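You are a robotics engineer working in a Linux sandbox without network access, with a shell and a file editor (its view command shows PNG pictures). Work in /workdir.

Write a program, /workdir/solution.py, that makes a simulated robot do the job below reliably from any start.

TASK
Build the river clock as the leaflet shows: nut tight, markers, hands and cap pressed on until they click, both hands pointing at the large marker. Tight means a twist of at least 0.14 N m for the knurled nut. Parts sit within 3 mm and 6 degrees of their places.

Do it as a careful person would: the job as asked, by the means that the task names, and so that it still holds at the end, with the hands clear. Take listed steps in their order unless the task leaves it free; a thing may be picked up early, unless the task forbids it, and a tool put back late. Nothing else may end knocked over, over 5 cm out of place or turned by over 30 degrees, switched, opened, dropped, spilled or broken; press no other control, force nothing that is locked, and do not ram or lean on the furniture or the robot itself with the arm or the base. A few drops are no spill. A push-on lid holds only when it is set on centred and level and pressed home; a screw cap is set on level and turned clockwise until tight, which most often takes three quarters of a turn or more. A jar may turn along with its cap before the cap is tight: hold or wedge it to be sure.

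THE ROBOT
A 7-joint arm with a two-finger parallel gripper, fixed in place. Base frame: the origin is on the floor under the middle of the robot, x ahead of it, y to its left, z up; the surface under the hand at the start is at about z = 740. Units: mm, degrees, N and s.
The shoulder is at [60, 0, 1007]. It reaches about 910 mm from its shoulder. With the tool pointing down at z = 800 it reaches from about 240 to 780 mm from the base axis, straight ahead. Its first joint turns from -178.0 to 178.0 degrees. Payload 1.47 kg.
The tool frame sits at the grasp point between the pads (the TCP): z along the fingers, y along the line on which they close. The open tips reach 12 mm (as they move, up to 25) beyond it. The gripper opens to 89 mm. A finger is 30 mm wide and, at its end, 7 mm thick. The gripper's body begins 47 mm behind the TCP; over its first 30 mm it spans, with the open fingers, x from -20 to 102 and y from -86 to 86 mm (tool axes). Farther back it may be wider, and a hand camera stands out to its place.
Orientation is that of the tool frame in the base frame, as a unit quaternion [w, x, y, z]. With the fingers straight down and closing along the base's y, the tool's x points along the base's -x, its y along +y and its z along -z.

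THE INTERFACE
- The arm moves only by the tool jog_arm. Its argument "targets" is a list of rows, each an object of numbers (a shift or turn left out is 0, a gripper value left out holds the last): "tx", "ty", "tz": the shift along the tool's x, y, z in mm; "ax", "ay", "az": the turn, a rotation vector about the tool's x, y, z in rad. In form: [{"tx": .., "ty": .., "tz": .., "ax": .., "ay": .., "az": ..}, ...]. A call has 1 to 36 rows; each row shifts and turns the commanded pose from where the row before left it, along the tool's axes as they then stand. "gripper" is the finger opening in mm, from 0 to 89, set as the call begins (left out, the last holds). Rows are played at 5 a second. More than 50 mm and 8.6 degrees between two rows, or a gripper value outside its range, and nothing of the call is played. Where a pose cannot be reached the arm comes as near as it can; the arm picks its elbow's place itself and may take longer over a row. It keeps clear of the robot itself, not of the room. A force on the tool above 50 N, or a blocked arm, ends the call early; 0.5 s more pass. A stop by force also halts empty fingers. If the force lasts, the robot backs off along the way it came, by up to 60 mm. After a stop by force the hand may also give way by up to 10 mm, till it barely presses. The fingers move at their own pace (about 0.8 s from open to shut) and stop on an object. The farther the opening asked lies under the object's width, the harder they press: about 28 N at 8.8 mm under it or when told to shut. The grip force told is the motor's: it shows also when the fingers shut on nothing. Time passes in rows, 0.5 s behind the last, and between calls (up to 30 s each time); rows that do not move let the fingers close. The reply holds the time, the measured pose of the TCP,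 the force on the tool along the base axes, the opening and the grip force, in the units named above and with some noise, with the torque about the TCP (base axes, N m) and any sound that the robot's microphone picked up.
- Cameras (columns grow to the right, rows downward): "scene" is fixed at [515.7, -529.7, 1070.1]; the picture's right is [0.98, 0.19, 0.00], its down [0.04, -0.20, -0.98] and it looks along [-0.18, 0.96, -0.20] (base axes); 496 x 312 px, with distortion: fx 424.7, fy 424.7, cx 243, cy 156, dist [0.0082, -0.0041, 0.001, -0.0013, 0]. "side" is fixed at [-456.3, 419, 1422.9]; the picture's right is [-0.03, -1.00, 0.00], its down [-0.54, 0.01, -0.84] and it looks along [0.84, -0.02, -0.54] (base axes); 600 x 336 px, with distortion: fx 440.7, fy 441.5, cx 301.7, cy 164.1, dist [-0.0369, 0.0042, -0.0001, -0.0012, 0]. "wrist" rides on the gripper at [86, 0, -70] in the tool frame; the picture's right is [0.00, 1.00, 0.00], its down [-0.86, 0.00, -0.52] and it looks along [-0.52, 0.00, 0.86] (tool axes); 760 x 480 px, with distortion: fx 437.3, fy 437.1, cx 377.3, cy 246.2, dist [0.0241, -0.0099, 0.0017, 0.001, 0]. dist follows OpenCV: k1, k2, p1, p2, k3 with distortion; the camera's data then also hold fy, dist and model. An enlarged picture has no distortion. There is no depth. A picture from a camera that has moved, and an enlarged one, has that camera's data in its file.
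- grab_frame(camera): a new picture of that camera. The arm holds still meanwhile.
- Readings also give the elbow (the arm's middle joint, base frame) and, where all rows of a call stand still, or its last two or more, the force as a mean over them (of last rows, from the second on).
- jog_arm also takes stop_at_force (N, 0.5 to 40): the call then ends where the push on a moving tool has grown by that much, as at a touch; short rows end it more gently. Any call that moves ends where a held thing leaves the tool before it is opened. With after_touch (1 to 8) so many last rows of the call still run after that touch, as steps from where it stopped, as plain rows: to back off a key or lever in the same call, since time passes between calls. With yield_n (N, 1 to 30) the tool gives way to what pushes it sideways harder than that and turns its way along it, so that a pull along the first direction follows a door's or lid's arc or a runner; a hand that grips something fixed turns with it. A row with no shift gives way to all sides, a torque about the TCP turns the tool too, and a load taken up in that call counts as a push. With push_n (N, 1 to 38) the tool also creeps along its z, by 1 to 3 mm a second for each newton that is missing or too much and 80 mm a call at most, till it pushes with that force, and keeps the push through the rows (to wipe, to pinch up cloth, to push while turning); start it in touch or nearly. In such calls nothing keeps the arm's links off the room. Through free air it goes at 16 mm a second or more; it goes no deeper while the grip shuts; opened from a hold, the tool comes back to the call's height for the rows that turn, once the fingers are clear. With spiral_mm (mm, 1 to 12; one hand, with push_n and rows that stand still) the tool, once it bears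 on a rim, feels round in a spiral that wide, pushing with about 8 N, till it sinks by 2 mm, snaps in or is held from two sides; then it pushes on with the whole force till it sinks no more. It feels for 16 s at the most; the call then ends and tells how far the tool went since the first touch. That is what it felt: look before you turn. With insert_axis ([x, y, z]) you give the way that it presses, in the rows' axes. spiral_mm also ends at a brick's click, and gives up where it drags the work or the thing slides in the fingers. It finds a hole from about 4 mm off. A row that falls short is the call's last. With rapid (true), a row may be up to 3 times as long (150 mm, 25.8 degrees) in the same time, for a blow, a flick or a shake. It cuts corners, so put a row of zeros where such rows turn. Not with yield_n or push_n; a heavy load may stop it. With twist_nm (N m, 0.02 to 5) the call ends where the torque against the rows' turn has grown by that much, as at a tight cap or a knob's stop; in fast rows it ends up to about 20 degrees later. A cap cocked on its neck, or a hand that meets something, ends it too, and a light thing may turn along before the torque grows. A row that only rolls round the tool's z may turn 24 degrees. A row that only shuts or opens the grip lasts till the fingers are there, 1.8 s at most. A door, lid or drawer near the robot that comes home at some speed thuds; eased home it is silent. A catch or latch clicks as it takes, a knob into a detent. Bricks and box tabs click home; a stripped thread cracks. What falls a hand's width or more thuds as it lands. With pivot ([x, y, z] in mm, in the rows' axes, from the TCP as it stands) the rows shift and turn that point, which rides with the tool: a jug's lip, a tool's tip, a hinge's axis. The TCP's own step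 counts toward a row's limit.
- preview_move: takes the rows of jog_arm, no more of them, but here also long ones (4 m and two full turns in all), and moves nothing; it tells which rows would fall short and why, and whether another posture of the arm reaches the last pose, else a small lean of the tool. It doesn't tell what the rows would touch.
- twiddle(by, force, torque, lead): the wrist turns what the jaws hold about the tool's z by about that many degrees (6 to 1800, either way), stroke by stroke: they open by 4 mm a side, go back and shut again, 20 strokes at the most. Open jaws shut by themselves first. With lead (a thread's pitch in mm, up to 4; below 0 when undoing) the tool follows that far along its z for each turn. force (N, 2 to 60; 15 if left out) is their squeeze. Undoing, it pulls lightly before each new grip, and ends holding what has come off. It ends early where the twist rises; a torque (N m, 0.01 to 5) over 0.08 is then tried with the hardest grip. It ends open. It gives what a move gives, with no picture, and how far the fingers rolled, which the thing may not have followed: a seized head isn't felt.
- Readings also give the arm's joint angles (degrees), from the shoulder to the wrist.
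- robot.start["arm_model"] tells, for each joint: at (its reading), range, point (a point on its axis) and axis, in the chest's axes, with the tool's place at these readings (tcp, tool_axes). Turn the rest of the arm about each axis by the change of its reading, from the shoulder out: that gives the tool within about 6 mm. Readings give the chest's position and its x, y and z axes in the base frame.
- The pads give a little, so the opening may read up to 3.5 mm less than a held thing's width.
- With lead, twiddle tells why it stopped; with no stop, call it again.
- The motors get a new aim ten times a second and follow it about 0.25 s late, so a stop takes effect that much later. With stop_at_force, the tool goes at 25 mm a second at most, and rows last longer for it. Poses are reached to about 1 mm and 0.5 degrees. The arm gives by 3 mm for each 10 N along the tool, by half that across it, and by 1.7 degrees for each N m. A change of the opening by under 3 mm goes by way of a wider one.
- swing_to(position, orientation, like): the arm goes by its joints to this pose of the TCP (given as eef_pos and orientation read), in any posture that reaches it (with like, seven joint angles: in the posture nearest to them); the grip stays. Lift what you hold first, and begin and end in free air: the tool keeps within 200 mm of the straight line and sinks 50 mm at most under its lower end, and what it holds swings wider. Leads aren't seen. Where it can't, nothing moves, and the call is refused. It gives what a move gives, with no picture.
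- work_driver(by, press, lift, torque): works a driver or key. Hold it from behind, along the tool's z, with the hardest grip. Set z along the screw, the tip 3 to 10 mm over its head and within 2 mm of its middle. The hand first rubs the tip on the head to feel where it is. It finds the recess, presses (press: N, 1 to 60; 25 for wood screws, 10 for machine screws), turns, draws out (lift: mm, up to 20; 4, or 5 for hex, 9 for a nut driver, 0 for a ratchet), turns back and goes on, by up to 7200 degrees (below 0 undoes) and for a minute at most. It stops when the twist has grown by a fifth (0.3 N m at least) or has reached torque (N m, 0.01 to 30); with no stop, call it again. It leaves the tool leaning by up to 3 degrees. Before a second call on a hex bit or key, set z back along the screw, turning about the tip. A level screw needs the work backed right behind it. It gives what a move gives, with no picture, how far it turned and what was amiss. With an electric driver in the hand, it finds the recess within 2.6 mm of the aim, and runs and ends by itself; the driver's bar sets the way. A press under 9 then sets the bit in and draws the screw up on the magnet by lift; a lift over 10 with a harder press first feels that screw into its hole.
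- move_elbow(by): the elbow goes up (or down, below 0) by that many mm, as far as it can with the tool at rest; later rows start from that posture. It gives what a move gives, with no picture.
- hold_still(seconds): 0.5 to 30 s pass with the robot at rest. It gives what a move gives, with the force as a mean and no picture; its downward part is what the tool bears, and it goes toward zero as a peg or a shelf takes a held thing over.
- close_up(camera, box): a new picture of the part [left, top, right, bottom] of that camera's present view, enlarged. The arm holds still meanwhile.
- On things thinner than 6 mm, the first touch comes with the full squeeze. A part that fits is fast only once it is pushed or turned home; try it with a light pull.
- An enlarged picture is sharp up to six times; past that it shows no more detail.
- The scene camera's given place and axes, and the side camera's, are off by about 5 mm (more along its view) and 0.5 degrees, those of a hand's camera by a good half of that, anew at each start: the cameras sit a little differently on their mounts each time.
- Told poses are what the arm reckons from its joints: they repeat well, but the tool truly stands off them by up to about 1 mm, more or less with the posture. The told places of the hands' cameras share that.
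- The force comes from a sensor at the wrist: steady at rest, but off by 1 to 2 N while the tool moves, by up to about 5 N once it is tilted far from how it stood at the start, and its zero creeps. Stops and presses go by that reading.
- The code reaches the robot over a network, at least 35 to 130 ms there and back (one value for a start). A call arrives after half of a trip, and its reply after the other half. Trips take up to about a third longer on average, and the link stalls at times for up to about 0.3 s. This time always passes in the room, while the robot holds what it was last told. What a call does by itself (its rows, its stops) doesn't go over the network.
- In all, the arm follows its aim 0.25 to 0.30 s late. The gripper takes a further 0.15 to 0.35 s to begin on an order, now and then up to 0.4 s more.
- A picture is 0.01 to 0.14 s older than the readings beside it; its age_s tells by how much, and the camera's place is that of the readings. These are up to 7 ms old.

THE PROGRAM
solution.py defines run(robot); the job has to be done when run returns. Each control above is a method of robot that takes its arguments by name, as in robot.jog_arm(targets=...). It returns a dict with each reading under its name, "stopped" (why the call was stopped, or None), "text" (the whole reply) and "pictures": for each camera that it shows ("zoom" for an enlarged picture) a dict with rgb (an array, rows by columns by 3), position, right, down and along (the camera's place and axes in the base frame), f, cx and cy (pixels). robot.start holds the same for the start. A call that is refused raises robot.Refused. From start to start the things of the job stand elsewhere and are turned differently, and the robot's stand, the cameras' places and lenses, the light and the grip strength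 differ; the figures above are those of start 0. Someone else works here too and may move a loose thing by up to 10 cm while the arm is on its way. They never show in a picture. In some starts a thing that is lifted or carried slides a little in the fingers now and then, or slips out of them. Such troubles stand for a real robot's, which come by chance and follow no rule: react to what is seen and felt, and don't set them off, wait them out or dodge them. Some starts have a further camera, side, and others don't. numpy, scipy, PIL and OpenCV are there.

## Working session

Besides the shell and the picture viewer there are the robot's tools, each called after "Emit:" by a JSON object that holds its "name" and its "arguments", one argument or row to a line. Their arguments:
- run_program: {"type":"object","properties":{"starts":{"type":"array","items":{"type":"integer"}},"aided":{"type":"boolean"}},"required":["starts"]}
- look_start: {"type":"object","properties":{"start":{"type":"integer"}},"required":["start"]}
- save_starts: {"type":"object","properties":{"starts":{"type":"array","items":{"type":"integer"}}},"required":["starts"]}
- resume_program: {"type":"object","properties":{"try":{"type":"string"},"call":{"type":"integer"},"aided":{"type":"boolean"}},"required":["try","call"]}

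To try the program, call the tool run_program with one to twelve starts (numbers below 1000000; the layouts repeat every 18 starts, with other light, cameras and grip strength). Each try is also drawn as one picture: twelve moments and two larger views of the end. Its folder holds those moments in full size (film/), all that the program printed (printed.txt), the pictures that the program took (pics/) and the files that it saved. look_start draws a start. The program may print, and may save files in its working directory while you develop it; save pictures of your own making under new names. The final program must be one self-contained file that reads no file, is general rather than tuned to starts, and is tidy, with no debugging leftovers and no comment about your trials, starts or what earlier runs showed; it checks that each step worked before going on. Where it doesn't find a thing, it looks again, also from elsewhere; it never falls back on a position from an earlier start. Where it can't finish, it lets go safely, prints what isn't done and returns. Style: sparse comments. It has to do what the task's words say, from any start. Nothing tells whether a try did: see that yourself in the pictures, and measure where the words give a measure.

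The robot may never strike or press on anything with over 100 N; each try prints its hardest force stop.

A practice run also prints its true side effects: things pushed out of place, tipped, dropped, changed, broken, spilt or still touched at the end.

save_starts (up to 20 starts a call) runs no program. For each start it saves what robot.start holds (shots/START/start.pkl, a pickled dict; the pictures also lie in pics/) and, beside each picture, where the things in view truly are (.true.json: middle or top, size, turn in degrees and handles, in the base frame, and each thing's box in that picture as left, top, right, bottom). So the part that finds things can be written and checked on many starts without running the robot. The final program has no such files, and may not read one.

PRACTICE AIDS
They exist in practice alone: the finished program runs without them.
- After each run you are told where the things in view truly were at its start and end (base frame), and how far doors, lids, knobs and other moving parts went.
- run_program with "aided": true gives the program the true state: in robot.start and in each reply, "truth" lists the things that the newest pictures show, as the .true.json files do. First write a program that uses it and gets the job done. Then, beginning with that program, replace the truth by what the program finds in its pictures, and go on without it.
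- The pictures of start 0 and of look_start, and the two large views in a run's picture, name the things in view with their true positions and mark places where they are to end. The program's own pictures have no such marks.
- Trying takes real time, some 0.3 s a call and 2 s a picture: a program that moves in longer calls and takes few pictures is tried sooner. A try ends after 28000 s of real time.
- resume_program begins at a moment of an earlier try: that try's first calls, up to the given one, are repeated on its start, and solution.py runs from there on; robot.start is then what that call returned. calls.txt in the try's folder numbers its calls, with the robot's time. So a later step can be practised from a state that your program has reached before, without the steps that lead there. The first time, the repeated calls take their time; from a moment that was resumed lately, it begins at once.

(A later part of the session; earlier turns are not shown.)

```bash
cd /workdir/bak1; cat a_core.py b_edge.py c_map.py
```

```text
"""Builds the river clock: movement, face, washer, nut, markers, hour hand, minute hand, cap."""
import math
from collections import namedtuple
from functools import partial
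from itertools import islice, product

import cv2
import numpy as np
from scipy import ndimage
from scipy.optimize import least_squares
from scipy.spatial.transform import Rotation

UP = np.array([0., 0., 1.])
TABLE = 740.


class Trouble(Exception):
    pass


def rot(axis, deg):
    return Rotation.from_rotvec(np.asarray(axis, float) * math.radians(deg)).as_matrix()


def rot_z(deg):
    return rot(UP, deg)


def heading(deg):
    return np.array([math.cos(math.radians(deg)), math.sin(math.radians(deg)), 0.])


def bearing(v):
    return math.degrees(math.atan2(v[1], v[0]))


def wrap(deg, period=360.):
    return (deg + period / 2) % period - period / 2


def unit(v):
    return v / np.linalg.norm(v, axis=-1, keepdims=True)


def apart(a, b):
    return np.linalg.norm((a - b)[..., :2], axis=-1)


def at_height(point, z):
    return np.array([point[0], point[1], z], float)


def ramp(values, low, high):
    return np.clip((values - low) / (high - low), 0, 1)


class View:
    """A picture with its camera; mount is the correction of the camera's place (mm) and turn (degrees)."""

    def __init__(self, pic, tool, mount):
        self.rgb = np.ascontiguousarray(pic['rgb'], np.float32)
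        self.tone = cv2.GaussianBlur(np.log(self.rgb + 20), (0, 0), .8)
        self.told = (np.array(pic['position'], float),
                     Rotation.from_matrix(np.array([pic['right'], pic['down'], pic['along']], float).T).as_matrix())
        self.f = np.array([pic['f'], pic.get('fy', pic['f'])], float)
        self.c = np.array([pic['cx'], pic['cy']], float)
        self.dist = np.array(pic.get('dist', [0] * 5), float)
        self.size = np.array(self.rgb.shape[1::-1])
        self.tool = tool
        self.correct(mount)

    def correct(self, mount):
        pos, axes = self.told
        self.pos = pos + axes @ mount[:3]
        self.axes = axes @ rot(mount[3:], 1)

    def project(self, points):
        q = (np.asarray(points) - self.pos) @ self.axes
        depth = np.maximum(q[..., 2], 1.)
        x, y = np.clip(q[..., 0] / depth, -1.6, 1.6), np.clip(q[..., 1] / depth, -1.6, 1.6)
        k1, k2, p1, p2, k3 = self.dist
        r2 = x * x + y * y
        gain = 1 + r2 * (k1 + r2 * (k2 + r2 * k3))
        return self.c + self.f * np.stack([x * gain + 2 * p1 * x * y + p2 * (r2 + 2 * x * x),
                                           y * gain + 2 * p2 * x * y + p1 * (r2 + 2 * y * y)], -1)

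    def scale(self, point):
        return self.f[0] / max((point - self.pos) @ self.axes[:, 2], 1.)

    def inside(self, pixels, margin=0.):
        return np.all((pixels >= margin) & (pixels <= self.size - 1 - margin), axis=-1)

    def sample(self, pixels, image):
        pixels = np.asarray(pixels, np.float32)
        return cv2.remap(image, pixels[..., 0], pixels[..., 1], cv2.INTER_LINEAR, borderMode=cv2.BORDER_REPLICATE)


# Edge models are rows of a point and the edge's direction there.

def line(a, b, spacing):
    a, b = np.array(a, float), np.array(b, float)
    n = max(2, int(np.linalg.norm(b - a) / spacing))
    return np.hstack([a + (b - a) * ((np.arange(n) + .5) / n)[:, None], np.tile(unit(b - a), (n, 1))])


def chain(corners, z, spacing):
    return np.vstack([line((*a, z), (*b, z), spacing) for a, b in zip(corners, corners[1:])])


def ring(radius, z, spacing=.7, centre=(0., 0.)):
    a = np.linspace(0, 2 * np.pi, max(10, int(6 * radius / spacing)), endpoint=False)
    c, s = np.cos(a), np.sin(a)
    return np.stack([centre[0] + radius * c, centre[1] + radius * s, 0 * a + z, -s, c, 0 * a], 1)


def placed(edges, pos, axes):
    return np.hstack([edges[:, :3] @ axes.T + pos, edges[:, 3:] @ axes.T])


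def turned(sections, extra=(), spacing=.7):
    """The edges that an eye sees of a part made of (radius, bottom, top) cylinders."""
    def model(eye):
        edges = list(extra)
        for radius, low, high in sections:
            edges += [ring(radius, z, spacing) for z in (low, high)]
            if math.hypot(*eye[:2]) > 2 * radius:
                for side in (-1, 1):
                    foot = radius * heading(bearing(eye) + side * math.degrees(math.acos(radius / math.hypot(*eye[:2]))))
                    edges.append(line(foot + low * UP, foot + high * UP, spacing))
        edges = np.vstack(edges)
        points = edges[:, :3]
        rays = eye - points + 1e-6
        nearest = -(points[:, :2] * rays[:, :2]).sum(1) / (rays[:, :2] ** 2).sum(1)
        seen = np.ones(len(edges), bool)
        for radius, low, high in sections:
            ends = np.sort([(z - points[:, 2]) / rays[:, 2] for z in (low + .05, high - .05)], axis=0).clip(0, 1)
            closest = points + np.clip(nearest, *ends)[:, None] * rays
            seen &= (ends[1] <= ends[0]) | (np.hypot(*closest[:, :2].T) > radius - .01)
        return edges[seen]
    return model


def find_edges(view, edges, reach):
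    """For each model point: the picture's edge across it, the normal there and the edge's strength."""
    pixels = view.project(edges[:, :3])
    along = view.project(edges[:, :3] + .2 * edges[:, 3:]) - pixels + 1e-9
    normals = unit(along[:, ::-1] * [1, -1])
    span = max(reach * view.scale(edges[:, :3].mean(0)), 1.5)
    steps = np.arange(-math.ceil(2 * span) - 4, math.ceil(2 * span) + 5) / 2
    strip = view.sample(pixels[:, None] + steps[:, None] * normals[:, None], view.tone)
    strength = np.linalg.norm(ndimage.gaussian_filter1d(strip, 1.5, axis=1, order=1), axis=2)
    peak = (strength >= np.roll(strength, 1, 1)) & (strength > np.roll(strength, -1, 1)) & (np.abs(steps) <= span)
    best = np.clip(np.argmax(peak * np.sqrt(strength) * np.exp(-(steps / span) ** 2), 1), 1, len(steps) - 2)
    rows = np.arange(len(edges))
    low, top, high = (strength[rows, best + k] for k in (-1, 0, 1))
    offset = steps[best] + .25 * np.clip((high - low) / np.maximum(2 * top - low - high, 1e-9), -1, 1)
    return pixels + offset[:, None] * normals, normals, top * peak[rows, best] * view.inside(pixels, 3)


Fit = namedtuple('Fit', 'pos axes share')


def fit_edges(views, model, pos, axes, spread, reaches=(2.5, 1.2, .6, .4), frame=np.eye(3)):
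    """Shift and turn a model, by about spread (mm and degrees along frame), onto the edges in the pictures."""
    spread = np.array(spread, float)
    free = np.eye(6)[spread > 0] * spread

    def pose(x):
        change = x @ free
        return pos + frame @ change[:3], rot(frame @ change[3:], 1) @ axes

    x = np.zeros(len(free))
    for reach in reaches:
        p, r = pose(x)
        marks = []
        for view in views:
            edges = model((view.pos - p) @ r)
            found, normals, strength = find_edges(view, placed(edges, p, r), reach)
            weight = np.sqrt(np.minimum(strength / (np.percentile(strength, 60) + 1e-6), 1))
            marks.append((view, edges[:, :3], found, normals / view.scale(p), weight, strength))

        def offsets(y):
            q, s = pose(y)
            return np.concatenate([((v.project(e @ s.T + q) - f) * n).sum(1) for v, e, f, n, _, _ in marks])

        weights = np.concatenate([m[4] for m in marks])
        x = least_squares(lambda y: np.r_[offsets(y) * weights, y * reach / 4], x, loss='cauchy', f_scale=reach / 4, max_nfev=8).x
    strength = np.concatenate([m[5] for m in marks])
    grain = max(.25, .7 / views[0].scale(pos))
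    good = (np.abs(offsets(x)) < grain) * ramp(strength, .004, .012)
    return Fit(*pose(x), float(good.mean()))


def tip_reach(width):
    return math.sqrt(55. ** 2 - (width / 2 - 9) ** 2) - 30.


def clear_of_fingers(view):
    mask = np.ones(view.rgb.shape[:2], np.uint8)
    pos, axes, width = view.tool
    for side in (-1, 1):
        for thickness, start in ((8, 1), (15, -10), (22, -36)):
            corners = np.array([(x, side * (width / 2 + y), tip_reach(width) + z)
                                for x in (-15.5, 15.5) for y in (-1, thickness) for z in (start, -60)])
            cv2.fillConvexPoly(mask, cv2.convexHull(view.project(pos + corners @ axes.T).astype(np.int32)), 0)
    return cv2.erode(mask, np.ones((7, 7), np.uint8)).astype(np.float32)


def bench_colour(view):
    """Logarithm of the commonest warm colour in the picture."""
    logs = np.log(cv2.GaussianBlur(view.rgb, (0, 0), 1.5)[::4, ::4].reshape(-1, 3) + 4)
    logs = logs[logs[:, 0] - logs[:, 2] >= min(.3, np.percentile(logs[:, 0] - logs[:, 2], 90))]
    colour = np.median(logs, 0)
    for _ in range(4):
        off = logs - colour
        off = np.abs(off - .7 * off.mean(1, keepdims=True)).max(1)
        colour = np.median(logs[off <= max(.09, off.min())], 0)
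    if colour[0] > math.log(252):
        colour[0] = max(colour[0], colour[1] + .28)
    return colour


def tints(view, colour):
    """Brightness, green over red and blue over green against the bench, and what is burnt out."""
    rgb = cv2.GaussianBlur(view.rgb, (0, 0), .8)
    (r, g, b), burnt = np.moveaxis(np.log(rgb + 4) - colour.astype(np.float32), 2, 0), ramp(rgb, 244, 252)
    # A burnt-out channel is taken to be as strong as it would be on wood.
    g = g + burnt[..., 1] * np.maximum(b - .07 - g, 0)
    r = r + burnt[..., 0] * np.maximum(g - .11 * ramp(g, .15, .35) - r, 0)
    return np.dstack([(r + g + b) / 3, g - r, b - g, burnt[..., 2]])


def light(t):
    return t[..., 0]


def bench(t):
    return ramp(np.hypot(t[..., 1], .6 * t[..., 2]), .08, .04)


def pale(t):
    return ramp(t[..., 1], .025, .06) * ramp(t[..., 2], .3, .2) * ramp(t[..., 0], .03, .22)


def walnut(t):
    return ramp(t[..., 2] - t[..., 1], .08, .13) * ramp(t[..., 1], .15, .08)


def grey(t):
    return ramp(t[..., 1], .1, .18) * ramp(t[..., 2], .1, .22) * ramp(t[..., 2], .75, .55)


def black(t):
    return grey(t) * ramp(t[..., 0], .25, .05)


def white(t):
    return np.max([grey(t) * ramp(t[..., 0], 0., .25), ramp(t[..., 0], .55, .7), t[..., 3]], 0)


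def red(t):
    return ramp(t[..., 1], -.14, -.25)


def blue(t):
    return ramp(t[..., 1] + t[..., 2], .8, 1.05) * ramp(t[..., 1], .35, .55)


def brass(t):
    return ramp(t[..., 2], -.1, -.3)


def shiny(t):
    return np.maximum(brass(t), ramp(t[..., 1], .14, .22) * ramp(t[..., 0], .2, .4))


def wooden(t):
    return np.maximum(bench(t), pale(t)) * (1 - shiny(t))


def box(x0, x1, y0, y1):
    return lambda x, y: (x >= x0) & (x <= x1) & (y >= y0) & (y <= y1)


def band(inner, outer, centres=((0., 0.),)):
    return lambda x, y: np.any([np.abs(np.hypot(x - c[0], y - c[1]) - (inner + outer) / 2) <= (outer - inner) / 2 for c in centres], 0)


def rim(x0, x1, y0, y1, gap, width):
    return lambda x, y: (box(x0 - gap - width, x1 + gap + width, y0 - gap - width, y1 + gap + width)(x, y)
                         & ~box(x0 - gap, x1 + gap, y0 - gap, y1 + gap)(x, y))


def grid(centre, half, step, z):
    x, y = np.meshgrid(*[np.arange(-half, half + step / 2, step)] * 2)
    return np.dstack([x + centre[0], y + centre[1], np.full_like(x, z, float)])


Pattern = namedtuple('Pattern', 'size period terms')


class Survey:
    """Pictures of the bench, laid onto level planes to search them for patterns of (colour, region, weight) terms."""

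    def __init__(self, views, colour=None):
        self.views = views
        self.tints = [tints(v, bench_colour(v) if colour is None else colour) for v in views]
        self.clear = [clear_of_fingers(v) for v in views]

    def shares(self, colours, points):
        """How much of each colour the points show, trusting steep views most."""
        total, sums = 1e-9, [0] * len(colours)
        for view, tint, clear in zip(self.views, self.tints, self.clear):
            pixels = view.project(points)
            weight = (view.sample(pixels, clear) > .99) * view.inside(pixels, 1) * unit(view.pos - points)[..., 2] ** 6
            sample = view.sample(pixels, tint)
            total, sums = total + weight, [s + colour(sample) * weight for s, colour in zip(sums, colours)]
        return [(s / total).astype(np.float32) for s in sums]

    def scores(self, pattern, points, yaws):
        step = points[0, 1, 0] - points[0, 0, 0]
        colours = list(dict.fromkeys(term[0] for term in pattern.terms))
        shares = self.shares(colours, points)
        x, y = np.meshgrid(*[np.arange(-round(pattern.size / step), round(pattern.size / step) + 1) * step] * 2)
        best, turn = np.full(points.shape[:2], -9.), np.zeros(points.shape[:2])
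        for yaw in yaws:
            c, s, _ = heading(yaw)
            score = 0
            for share, colour in zip(shares, colours):
                masks = [(region(c * x + s * y, c * y - s * x), weight) for kind, region, weight in pattern.terms if kind is colour]
                kernel = sum(mask * weight / max(mask.sum(), 1) for mask, weight in masks).astype(np.float32)
                score = score + cv2.filter2D(share, -1, kernel, borderType=cv2.BORDER_CONSTANT)
            best, turn = np.maximum(best, score), np.where(score > best, yaw, turn)
        return best, turn

    def near(self, pattern, centre, reach, step, yaws):
        """Score, place and yaw of the best match within reach of centre."""
        points = grid(centre, pattern.size + reach, step, centre[2])
        score, yaw = self.scores(pattern, points, yaws)
        at = np.unravel_index(np.argmax(np.where(apart(points, centre) <= reach, score, -9)), score.shape)
        return float(score[at]), points[at], float(yaw[at])

    def find(self, pattern, centre, reach, step):
        turn = min(pattern.period, math.degrees(1.5 * step / pattern.size))
        _, pos, yaw = self.near(pattern, centre, reach, step, np.arange(0, pattern.period, turn))
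        return self.near(pattern, pos, 2.5 * step, step / 3, yaw + turn * np.linspace(-1, 1, 9))

    def peaks(self, pattern, points, allowed, least, spacing, most):
        """Scores and places of a round pattern, best first."""
        score, found = np.where(allowed, self.scores(pattern, points, [0])[0], -9), []
        while score.max() > least and len(found) < most:
            found.append((score.max(), points[np.unravel_index(score.argmax(), score.shape)]))
            score[apart(points, found[-1][1]) < spacing] = -9
        return found
```

```bash
cd /workdir/bak1; cat d_parts.py e_arm.py
```

```text
DOTS = np.array([62 * heading(a) for a in (30, 60, 120, 150, 210, 240, 300, 330)])
REST_TURN = -12
CORNERS = ((1, 1), (-1, 1), (-1, -1), (1, -1))


def river(x, y):
    return (np.hypot(x, y) < 82) & (np.abs(y - 24.5 * np.sin(x / 39)) < 14)


def hand_pattern(tip):
    def body(x, y, grown=0):
        return band(0, 7 + grown)(x, y) | box(0, tip - 5 + 2 * grown, -3 - grown, 3 + grown)(x, y)
    return Pattern(tip + 14, 360, [(pale, band(3.5, 7), .45), (pale, box(8, tip - 12, -3, 3), .3), (pale, box(tip - 16, tip - 6, -2, 2), .25),
                                   (pale, lambda x, y: body(x, y, 8) & ~body(x, y, 4), -1.2),
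                                   (pale, box(tip + 1, tip + 9, -2, 2), -.3), (brass, body, -.5)])


PATTERNS = {
    'jig': Pattern(150, 360, [(red, box(-38, 38, -88, -75), .4), (pale, box(-98, 98, -70, 98), .4), (bench, rim(-100, 100, -95, 100, 2, 10), .2)]),
    'leaflet': Pattern(252, 360, [(white, box(-208, 208, 1, 9), .45), (bench, box(-208, 208, -11, -2), .25),
                                  (bench, lambda x, y: box(213, 250, -4, 5)(np.abs(x), y), .15),
                                  (white, lambda x, y: box(170, 208, 1, 9)(np.abs(x), y), .15)]),
    'face': Pattern(100, 360, [(blue, river, .5), (walnut, lambda x, y: (np.hypot(x, y) < 82) & (y > -72) & (np.abs(y) > 42), .5),
                               (walnut, lambda x, y: (np.hypot(x, y) < 96) & ((np.hypot(x, y) > 87) | (y < -76)), -.4)]),
    'dots': Pattern(72, 360, [(light, band(0, 2, DOTS), 1), (light, band(3.5, 6, DOTS), -1)]),
    'twelve': Pattern(86, 360, [(light, band(4.4, 5.5, [(0, 62)]), -1), (light, band(7, 9, [(0, 62)]), 1), (walnut, box(-18, 18, 76, 82), 1)]),
    'block': Pattern(115, 180, [(pale, box(-99, 99, -21, 21), 1), (pale, rim(-100, 100, -22, 22, 2, 10), -1.5)]),
    'movement': Pattern(62, 90, [(black, box(-27, 27, -27, 27), .6), (wooden, rim(-28, 28, -28, 28, 1, 7), .2),
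                                 (wooden, rim(-28, 28, -28, 28, 8, 8), .2)]),
    'washer': Pattern(20, 1, [(grey, band(7.5, 11.5), 1), (grey, band(0, 3.5), -.4), (grey, band(15, 20), -.5), (wooden, band(15, 20), .2)]),
    'hub': Pattern(16, 1, [(pale, band(3.5, 6.5), 1), (pale, band(11, 15), -1.3), (brass, band(0, 7), -.5)]),
    'hour hand': hand_pattern(38),
    'minute hand': hand_pattern(51),
}

SHAFT = [(5, 33, 43.5), (3, 45, 54), (2, 54, 63), (1.1, 63, 68)]
STACK = [(12.5, 32, 34), (11, 34, 43), (8, 45.7, 53.7), (7, 54.7, 62.7)]


def movement_edges(eye):
    """The shaft and the case's silhouette."""
    sides = [placed(line((28, -23, 0), (28, 23, 0), 1.), UP * (.7 if eye @ heading(a) > 28 else 17.), rot_z(a)) for a in (0, 90, 180, 270)]
    return turned(SHAFT, sides, .5)(eye)


def jig_edges(_):
    bracket = [(13.7, 29.7), (13.7, 37.7), (37.7, 37.7), (37.7, 13.7), (29.7, 13.7)]
    return np.vstack([chain([(a * x, b * y) for x, y in bracket], 6, 1.5) for a, b in CORNERS]
                     + [ring(7, 17.5, 1.5, (50 * a, 50 * b)) for a, b in CORNERS])


def blade(root, shoulder, tip):
    return chain([root, shoulder, (tip, 0), (shoulder[0], -shoulder[1]), (root[0], -root[1])], 2, 1.)


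# tips: how far above the part's foot the finger tips take it.
Shape = namedtuple('Shape', 'width height tips sections edges')


def round_shape(height, tips, sections, *extra):
    return Shape(2 * max(s[0] for s in sections), height, tips, sections, turned(sections, extra))


SHAPES = {
    'movement': Shape(56, 18, 8, [], movement_edges),
    'bush': round_shape(20, 3, [(5, 0, 20)]),
    'washer': round_shape(2, -4.5, [(12.5, 0, 2)], ring(5.5, 2)),
    'nut': round_shape(9, 2, [(11, 0, 9)], ring(5.2, 9)),
    'small marker': round_shape(17, 9, [(3.8, .5, 7), (6, 7, 16.1)], ring(5.2, 17)),
    'large marker': round_shape(17, 9, [(5.8, .5, 7), (8, 7, 16.1)], ring(7.2, 17)),
    'cap': round_shape(9, 1.5, [(6, 0, 7.7)], ring(4.85, 9), ring(6, 4.1), ring(1.4, 0)),
    'hour hand': round_shape(8, 1.5, [(8, 0, 7.9)], ring(3.3, 8), blade((8, 4), (26.6, 5), 38)),
    'minute hand': round_shape(8, 1.5, [(7, 0, 7.9)], ring(2.3, 8), blade((7, 2.9), (36, 3.4), 51)),
}
SHAPES['stud'] = SHAPES['large marker']
STUDS = ('small marker', 'large marker', 'cap')
HANDS = ('hour hand', 'minute hand')

# Obstacles are upright prisms: x, y, half length, half width, corner radius, height.
SOLIDS = {
    'jig': [(0, 3, 100, 97.5, 0, 0), (0, -81.5, 40, 6.5, 0, 27)] + [(50 * a, 50 * b, 0, 0, 7, 18) for a, b in CORNERS]
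           + [(26 * a, 26 * b, 12, 12, 0, 6) for a, b in CORNERS],
    'leaflet': [(0, 99 + 3.4 * k, 211.5, 100 - 3.4 * k, 0, 13.4 * (k + 1)) for k in range(20)],
    'block': [(0, 0, 101, 23, 0, 17)],
    'rest': [(-40, 0, 8, 60, 0, 24), (40, 0, 8, 60, 0, 24), (0, 0, 32, 12, 0, 12)],
    'face': [(0, 0, 0, 0, 85, 14)],
    'movement': [(0, 0, 28, 28, 0, 18), (0, 0, 0, 0, 6, 74)],
    'hour hand': [(0, 0, 0, 0, 8, 8), (21, 0, 17, 5, 0, 2)],
    'minute hand': [(0, 0, 0, 0, 7, 8), (27, 0, 24, 4, 0, 2)],
}


class Thing:
    """pos is the middle of the foot; the axes' z runs from foot to top and their x along a hand's blade."""

    def __init__(self, kind, pos, axes=np.eye(3)):
        self.kind, self.pos, self.axes = kind, np.array(pos, float), axes
        self.fitted = False

    @property
    def yaw(self):
        return bearing(self.axes[:, 0])

    @property
    def middle(self):
        return self.pos + self.axes[:, 2] * SHAPES[self.kind].height / 2

    @property
    def standing(self):
        return self.axes[2, 2] > .995

    @property
    def lies(self):
        return abs(self.axes[2, 2]) < .6

    @property
    def leans(self):
        return .6 <= abs(self.axes[2, 2]) <= .995

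    @property
    def depth(self):
        """From the middle to the highest or lowest point."""
        return (SHAPES[self.kind].height * abs(self.axes[2, 2]) + SHAPES[self.kind].width * math.hypot(*self.axes[:2, 2])) / 2

    @property
    def top(self):
        return self.middle[2] + self.depth

    def spot(self, x, y, z=0.):
        return self.pos + self.axes @ [x, y, z]

    def solids(self):
        """Rows of x, y, yaw, half length, half width, corner radius, top."""
        if self.kind in SOLIDS:
            return [(*self.spot(x, y)[:2], self.yaw, *size, self.pos[2] + top) for x, y, *size, top in SOLIDS[self.kind]]
        shape = SHAPES[self.kind]
        if not self.lies:
            return [(*self.middle[:2], 0, 0, 0, shape.width / 2, self.top)]
        return [(*self.middle[:2], bearing(self.axes[:, 2]), shape.height / 2, shape.width / 2, 0, self.top)]


def rest_of(face):
    return Thing('rest', at_height(face.pos, TABLE), rot_z(face.yaw + REST_TURN))


def gaps(things, points):
    """For each point and solid: the level distance between them, and how far the point lies under the solid's top."""
    x, y, yaw, length, width, radius, top = np.array([s for thing in things for s in thing.solids()]).T
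    c, s = np.cos(np.radians(yaw)), np.sin(np.radians(yaw))
    dx, dy = points[:, :1] - x, points[:, 1:2] - y
    along, across = np.abs(c * dx + s * dy) - length, np.abs(c * dy - s * dx) - width
    distance = np.hypot(np.maximum(along, 0), np.maximum(across, 0)) + np.minimum(np.maximum(along, across), 0) - radius
    return distance, top - points[:, 2:]


def touches(thing, points, margin=10.):
    distance, depth = gaps([thing], points)
    return bool(((distance < margin) & (depth > -margin / 2)).any())


def shell(xs, ys, zs, step):
    points = np.stack(np.meshgrid(*[np.linspace(a, b, 1 + math.ceil((b - a) / step)) for a, b in (xs, ys, zs)]), -1).reshape(-1, 3)
    return points[((points == points.min(0)) | (points == points.max(0))).any(1)]


BODY = np.vstack([shell((-20, 37), (-52, 52), (-150, -48), 21), shell((37, 110), (-45, 45), (-102, -62), 21),
                  shell((-56, -20), (-25, 25), (-124, -87), 25), shell((-45, 45), (-45, 45), (-300, -150), 45)])


def tool_points(width):
    tip = tip_reach(width)
    knuckle = min(52, 86 - width / 2)
    section = [(0, tip), (3.5, tip), (7, tip), (7, tip - 9), (14, tip - 10), (14, tip - 22), (14, tip - 35), (30, tip - 42),
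               (knuckle, -44), (knuckle, -60)]
    return np.vstack([BODY, [(x, side * (width / 2 + y), z) for x in np.linspace(-15, 15, 7) for y, z in section for side in (-1, 1)]])


def brass_mask(view, place):
    """+1 on brass and -1 off it, at a quarter of the picture's size."""
    logs = np.log(cv2.GaussianBlur(view.rgb, (0, 0), 2)[::4, ::4] + 4)
    yellow = logs @ np.float32([.3, .7, -1])
    mask = ramp(yellow - np.median(yellow), .2, .5)
    reach = 2 * int(2 * view.scale(place)) + 1
    glare = ramp(logs[..., 1] - np.median(logs[..., 1]), .3, .5) * ramp(logs[..., 1], 5.1, 5.3)
    return 2 * np.maximum(mask, glare * cv2.dilate(mask, np.ones((reach, reach), np.uint8))) - 1


def match_outline(views, masks, guess):
    """Shift a brass part to where its outline covers most brass; gives that area in mm2 and the outline's own."""
    places, covered, area = grid(guess.pos, 12, .5, guess.pos[2]), 0, 0
    for view, mask in zip(views, masks):
        outline, anchor = np.zeros((81, 81), np.uint8), view.project(guess.pos)
        for radius, low, high in SHAPES[guess.kind].sections:
            rims = placed(np.vstack([ring(radius, low), ring(radius, high)]), guess.pos, guess.axes)[:, :3]
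            cv2.fillConvexPoly(outline, cv2.convexHull(((view.project(rims) - anchor) * 4 + 640).astype(np.int32)), 255, cv2.LINE_AA, 4)
        kernel = outline * np.float32(16 / 255 / view.scale(guess.pos) ** 2 / len(views))
        covered += view.sample(view.project(places) / 4, cv2.filter2D(mask, -1, kernel, borderType=cv2.BORDER_CONSTANT))
        area += kernel.sum()
    guess.pos = places[np.unravel_index(covered.argmax(), covered.shape)]
    return float(covered.max()), area


def lying(kind, middle, floor, yaw):
    shape = SHAPES[kind]
    axes = rot_z(yaw) @ rot([0, 1, 0], 90)
    return Thing(kind, at_height(middle, floor + shape.width / 2) - axes[:, 2] * shape.height / 2, axes)


def identify(views, kinds, place, floors):
    """The brass part near the place, as it stands or lies, or None."""
    masks, matches = [brass_mask(v, place) for v in views], []
    for kind in kinds:
        for floor in floors:
            poses = [[Thing(kind, at_height(place, floor))]]
            if floor == max(floors):
                poses.append([lying(kind, place, floor, yaw) for yaw in range(0, 360, 15)])
                if kind != 'nut':
                    poses.append([Thing(kind, at_height(place, floor + SHAPES[kind].height), rot([1, 0, 0], 180))])
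            matches += [max(((*match_outline(views, masks, g), g) for g in group), key=lambda m: m[0]) for group in poses]
    matches = sorted((m for m in matches if m[0] > .45 * m[1]), key=lambda m: -m[0])[:4]
    best, found = 1.3, None
    for covered, _, thing in matches:
        spread = [2, 2, .7, 0, 0, 8 if thing.lies else 0]
        thing.pos, thing.axes, share = fit_edges(views, SHAPES[thing.kind].edges, thing.pos, thing.axes, spread, (1.2, .6, .4))
        score = covered / matches[0][0] + share + .04 * thing.standing
        if score > best:
            best, found = score, thing
    return found


def fit_leaning(views, kind, middle, yaw):
    """The best fit of a part that is propped up by something, near where it would lie flat."""
    shape, turn = SHAPES[kind], 0 if kind == 'washer' else 6
    fits = []
    for tilt, side, rise in product((15, 30), range(0, 360, 45), (4, 11)):
        axes = rot(heading(yaw + side), tilt) @ rot_z(yaw)
        fits.append(fit_edges(views, shape.edges, middle + rise * UP - shape.height / 2 * axes[:, 2], axes, [4, 4, 4, 8, 8, turn], (6, 4, 2.5, 1.2)))
    fits = [fit_edges(views, shape.edges, *fit[:2], [3, 3, 3, 8, 8, turn], (2.5, 2.5, 1.2, .6, .4)) for fit in sorted(fits, key=lambda f: -f.share)[:5]]
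    return max(fits, key=lambda f: f.share)


def upright(yaw, lean=0.):
    """Tool pointing down with its camera toward yaw; lean swings the fingers toward that side."""
    return rot_z(yaw) @ np.diag([1., -1., -1.]) @ rot([0, 1, 0], lean)


def yaw_and_lean(axes):
    yaw = bearing(axes[:, 1]) + 90
    return yaw, math.degrees(math.atan2(axes[:, 2] @ heading(yaw), -axes[2, 2]))


def sideways(yaw, dip, side):
    """Tool pointing along yaw, dipped, closing up and down; camera on its left (side 1) or right."""
    z = heading(yaw) * math.cos(math.radians(dip)) - UP * math.sin(math.radians(dip))
    x = side * heading(yaw + 90)
    return np.array([x, np.cross(z, x), z]).T


class Kinematics:
    def __init__(self, start):
        model = start['arm_model']
        chest, origin = np.array(start['chest axes'], float).T, np.array(start['chest position'], float)
        self.zero, self.limits = np.array(model['at'], float), np.array(model['range'], float)
        self.points = np.array(model['point']) @ chest.T + origin
        self.axes = unit(np.array(model['axis']) @ chest.T)
        self.tcp = chest @ model['tcp'] + origin
        self.tool = Rotation.from_matrix(chest @ np.array(model['tool_axes']).T).as_matrix()
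        self.cross = [np.cross(np.eye(3), a) for a in self.axes]
        self.shoulder = self.points[1]

    def forward(self, joints):
        turn, shift, points, axes = np.eye(3), np.zeros(3), np.zeros((7, 3)), np.zeros((7, 3))
        for i, a in enumerate(np.radians(joints - self.zero)):
            points[i], axes[i], k = turn @ self.points[i] + shift, turn @ self.axes[i], self.cross[i]
            turn = turn @ (np.eye(3) + math.sin(a) * k + (1 - math.cos(a)) * k @ k)
            shift = points[i] - turn @ self.points[i]
        return turn @ self.tcp + shift, turn @ self.tool, points, axes

    def solve(self, pos, axes, seed):
        """Joint angles near the seed with the elbow up, or None."""
        joints = np.array(seed, float)
        for step in range(45):
            p, r, points, directions = self.forward(joints)
            error = np.r_[(pos - p) / 300, Rotation.from_matrix(axes @ r.T).as_rotvec()]
            if step > 8 and np.abs(error).max() < 1e-3:
                return joints
            jac = np.vstack([np.cross(directions, p - points).T / 300, directions.T])
            inverse = jac.T @ np.linalg.inv(jac @ jac.T + 1e-4 * np.eye(6))
            change = inverse @ error
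            if step < 12:
                change -= (np.eye(7) - inverse @ jac)[2] * math.radians(joints[2]) * .7
            change *= min(1., .4 / max(np.abs(change).max(), 1e-9))
            joints = np.clip(joints + np.degrees(change), self.limits[:, 0] + 6, self.limits[:, 1] - 6)
        return None

    def azimuth(self, pos):
        return bearing(pos - self.shoulder)

    def posture(self, pos, axes):
        azimuth = self.azimuth(pos - 200 * axes[:, 2])
        if abs(axes[2, 1]) < .5:
            return self.solve(pos, axes, [azimuth, 10, 0, 100, 0, 60, wrap(azimuth - yaw_and_lean(axes)[0])])
        across = wrap(bearing(axes[:, 2]) - azimuth)
        side = np.sign(np.cross(axes[:, 2], axes[:, 0])[2])
        return self.solve(pos, axes, [azimuth, 30, 0, 130, math.copysign(180 - abs(across), across), 75, 80 * side])

    def margin(self, poses):
        """How far the joints stay from their limits and from a stretched elbow along a path."""
        joints, least = self.posture(*poses[0]), 99
        for pose in poses[1:]:
            before, joints = joints, None if joints is None else self.solve(*pose, joints)
            if joints is None or np.abs(joints - before).max() > 45:
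                return -1
            least = min(least, *(joints - self.limits[:, 0]), *(self.limits[:, 1] - joints), joints[3] - 30)
        return least

    def reaches(self, pos, axes):
        return self.posture(pos + 20 * heading(self.azimuth(pos)), axes) is not None


class Arm:
    def __init__(self, robot):
        self.robot, self.kin = robot, Kinematics(robot.start)
        self.mount = np.zeros(6)
        self.sounds = ''
        self.read(robot.start)
        self.aim = self.pos, self.axes
        self.zero()
        self.lens = self.look()
        self.lens_place = (self.lens.pos - self.pos) @ self.axes, self.axes.T @ self.lens.axes

    def read(self, reply):
        w, x, y, z = reply['orientation']
        self.pos, self.axes = np.array(reply['eef_pos'], float), Rotation.from_quat([x, y, z, w]).as_matrix()
        self.force = np.array(reply.get('mean force', reply['wrist_force']), float)
        self.torque = np.array(reply['torque'], float)
        self.width, self.joints = reply['grip_width'], np.array(reply['joint angles'], float)
        self.sounds += str(reply.get('heard') or '')
        self.reply = reply

    def zero(self):
        """Count forces and sounds from now."""
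        self.unloaded, self.sounds = (self.force, self.torque), ''

    @property
    def push(self):
        return self.force[2] - self.unloaded[0][2]

    @property
    def twist(self):
        return self.torque[2] - self.unloaded[1][2]

    def snapped(self):
        return self.sounds.rfind('snap') > self.sounds.rfind('pop')

    def rows(self, poses, step, turn):
        rows, (p, r) = [], self.aim
        for pos, axes in poses:
            spin = Rotation.from_matrix(r.T @ axes).as_rotvec()
            n = max(1, math.ceil(max(np.linalg.norm(pos - p) / step, np.degrees(np.linalg.norm(spin)) / turn)))
            for _ in range(n):
                rows.append(dict(zip(('tx', 'ty', 'tz', 'ax', 'ay', 'az'), map(float, np.r_[(pos - p) @ r, spin] / n))))
                r = r @ Rotation.from_rotvec(spin / n).as_matrix()
            p = pos
        return rows, (np.array(p, float), r)

    def jog(self, poses, step=45., turn=8.5, rest=0, **options):
        """Straight lines through the poses; False if the arm stopped or fell short."""
        rows, self.aim = self.rows(poses, step, turn)
        rows += [{'tx': 0.}] * rest
        for first in range(0, len(rows), 36):
            self.read(self.robot.jog_arm(targets=rows[first:first + 36], **options))
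            if self.reply['stopped'] or 'out of reach' in self.reply['text']:
                self.aim = self.pos, self.axes
                return False
        return True

    def feel(self, poses, force, step=4., **options):
        """Go down through the poses until something lasting is in the way; gives how far short the tool stays."""
        self.zero()
        end = poses[-1][0][2]
        for _ in range(3):
            before = self.pos[2]
            ahead = [pose for pose in poses[:-1] if pose[0][2] < before] + poses[-1:]
            if (self.jog(ahead, step, stop_at_force=force, **options) or 'force' not in str(self.reply['stopped'])
                    or self.push > 1.5 or before - self.pos[2] < 1 or self.pos[2] < end + 3.5):
                break
        return self.pos[2] - end

    def can_follow(self, poses):
        reply = self.robot.preview_move(targets=self.rows(poses, 500, 90)[0])
        return 'every row is in reach' in reply['text']

    def roll(self, angle, lead=0., turn=24., **options):
        """Turn about the fingers, anticlockwise from above, following a thread of that pitch."""
        pos, axes = self.aim
        poses = [(pos - axes[:, 2] * lead * angle * s / 360, axes @ rot_z(-angle * s)) for s in np.linspace(0, 1, 1 + math.ceil(abs(angle) / 23.5))[1:]]
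        return self.jog(poses, turn=turn, **options)

    def true_up(self):
        """In free air: let the reckoned aim follow the readings, as the robot's own aim drifts from it."""
        pos, axes = self.aim
        self.aim = pos + .7 * (self.pos - pos), Rotation.from_rotvec(.4 * Rotation.from_matrix(self.axes @ axes.T).as_rotvec()).as_matrix() @ axes

    def move(self, pos, axes=None, **options):
        return self.jog([(np.array(pos, float), self.aim[1] if axes is None else axes)], **options)

    def rise(self, height, **options):
        return self.move(self.aim[0] + height * UP, **options)

    def grip(self, width, rest=1):
        self.jog([], rest=rest, gripper=float(np.clip(width, 0, 89)))
        return self.width

    def swing(self, pos, axes):
        joints = self.kin.posture(pos, axes)
        if joints is None:
            return False
        x, y, z, w = Rotation.from_matrix(axes).as_quat()
        try:
            self.read(self.robot.swing_to(position=[float(v) for v in pos], orientation=[float(v) for v in (w, x, y, z)],
                                          like=[float(v) for v in joints]))
        except self.robot.Refused:
            return False
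        self.aim = self.pos, self.axes
        return not self.reply['stopped']

    def look(self):
        return View(self.robot.grab_frame(camera='wrist')['pictures']['wrist'], (self.pos, self.axes, self.width), self.mount)

    def close_up(self, point, half):
        """Enlarged picture that holds a ball of that radius round the point."""
        lens = self.lens
        lens.told = self.pos + self.axes @ self.lens_place[0], self.axes @ self.lens_place[1]
        lens.correct(self.mount)
        span = np.minimum(np.array([lens.size[0] / lens.size[1], 1.]) * half * lens.scale(point), lens.size / 2)
        centre = np.clip(lens.project(point), span, lens.size - span)
        return self.enlarge(centre, span)

    def enlarge(self, centre, span):
        reply = self.robot.close_up(camera='wrist', box=[int(round(v)) for v in np.r_[centre - span, centre + span]])
        return View(reply['pictures']['zoom'], (self.pos, self.axes, self.width), self.mount)
```

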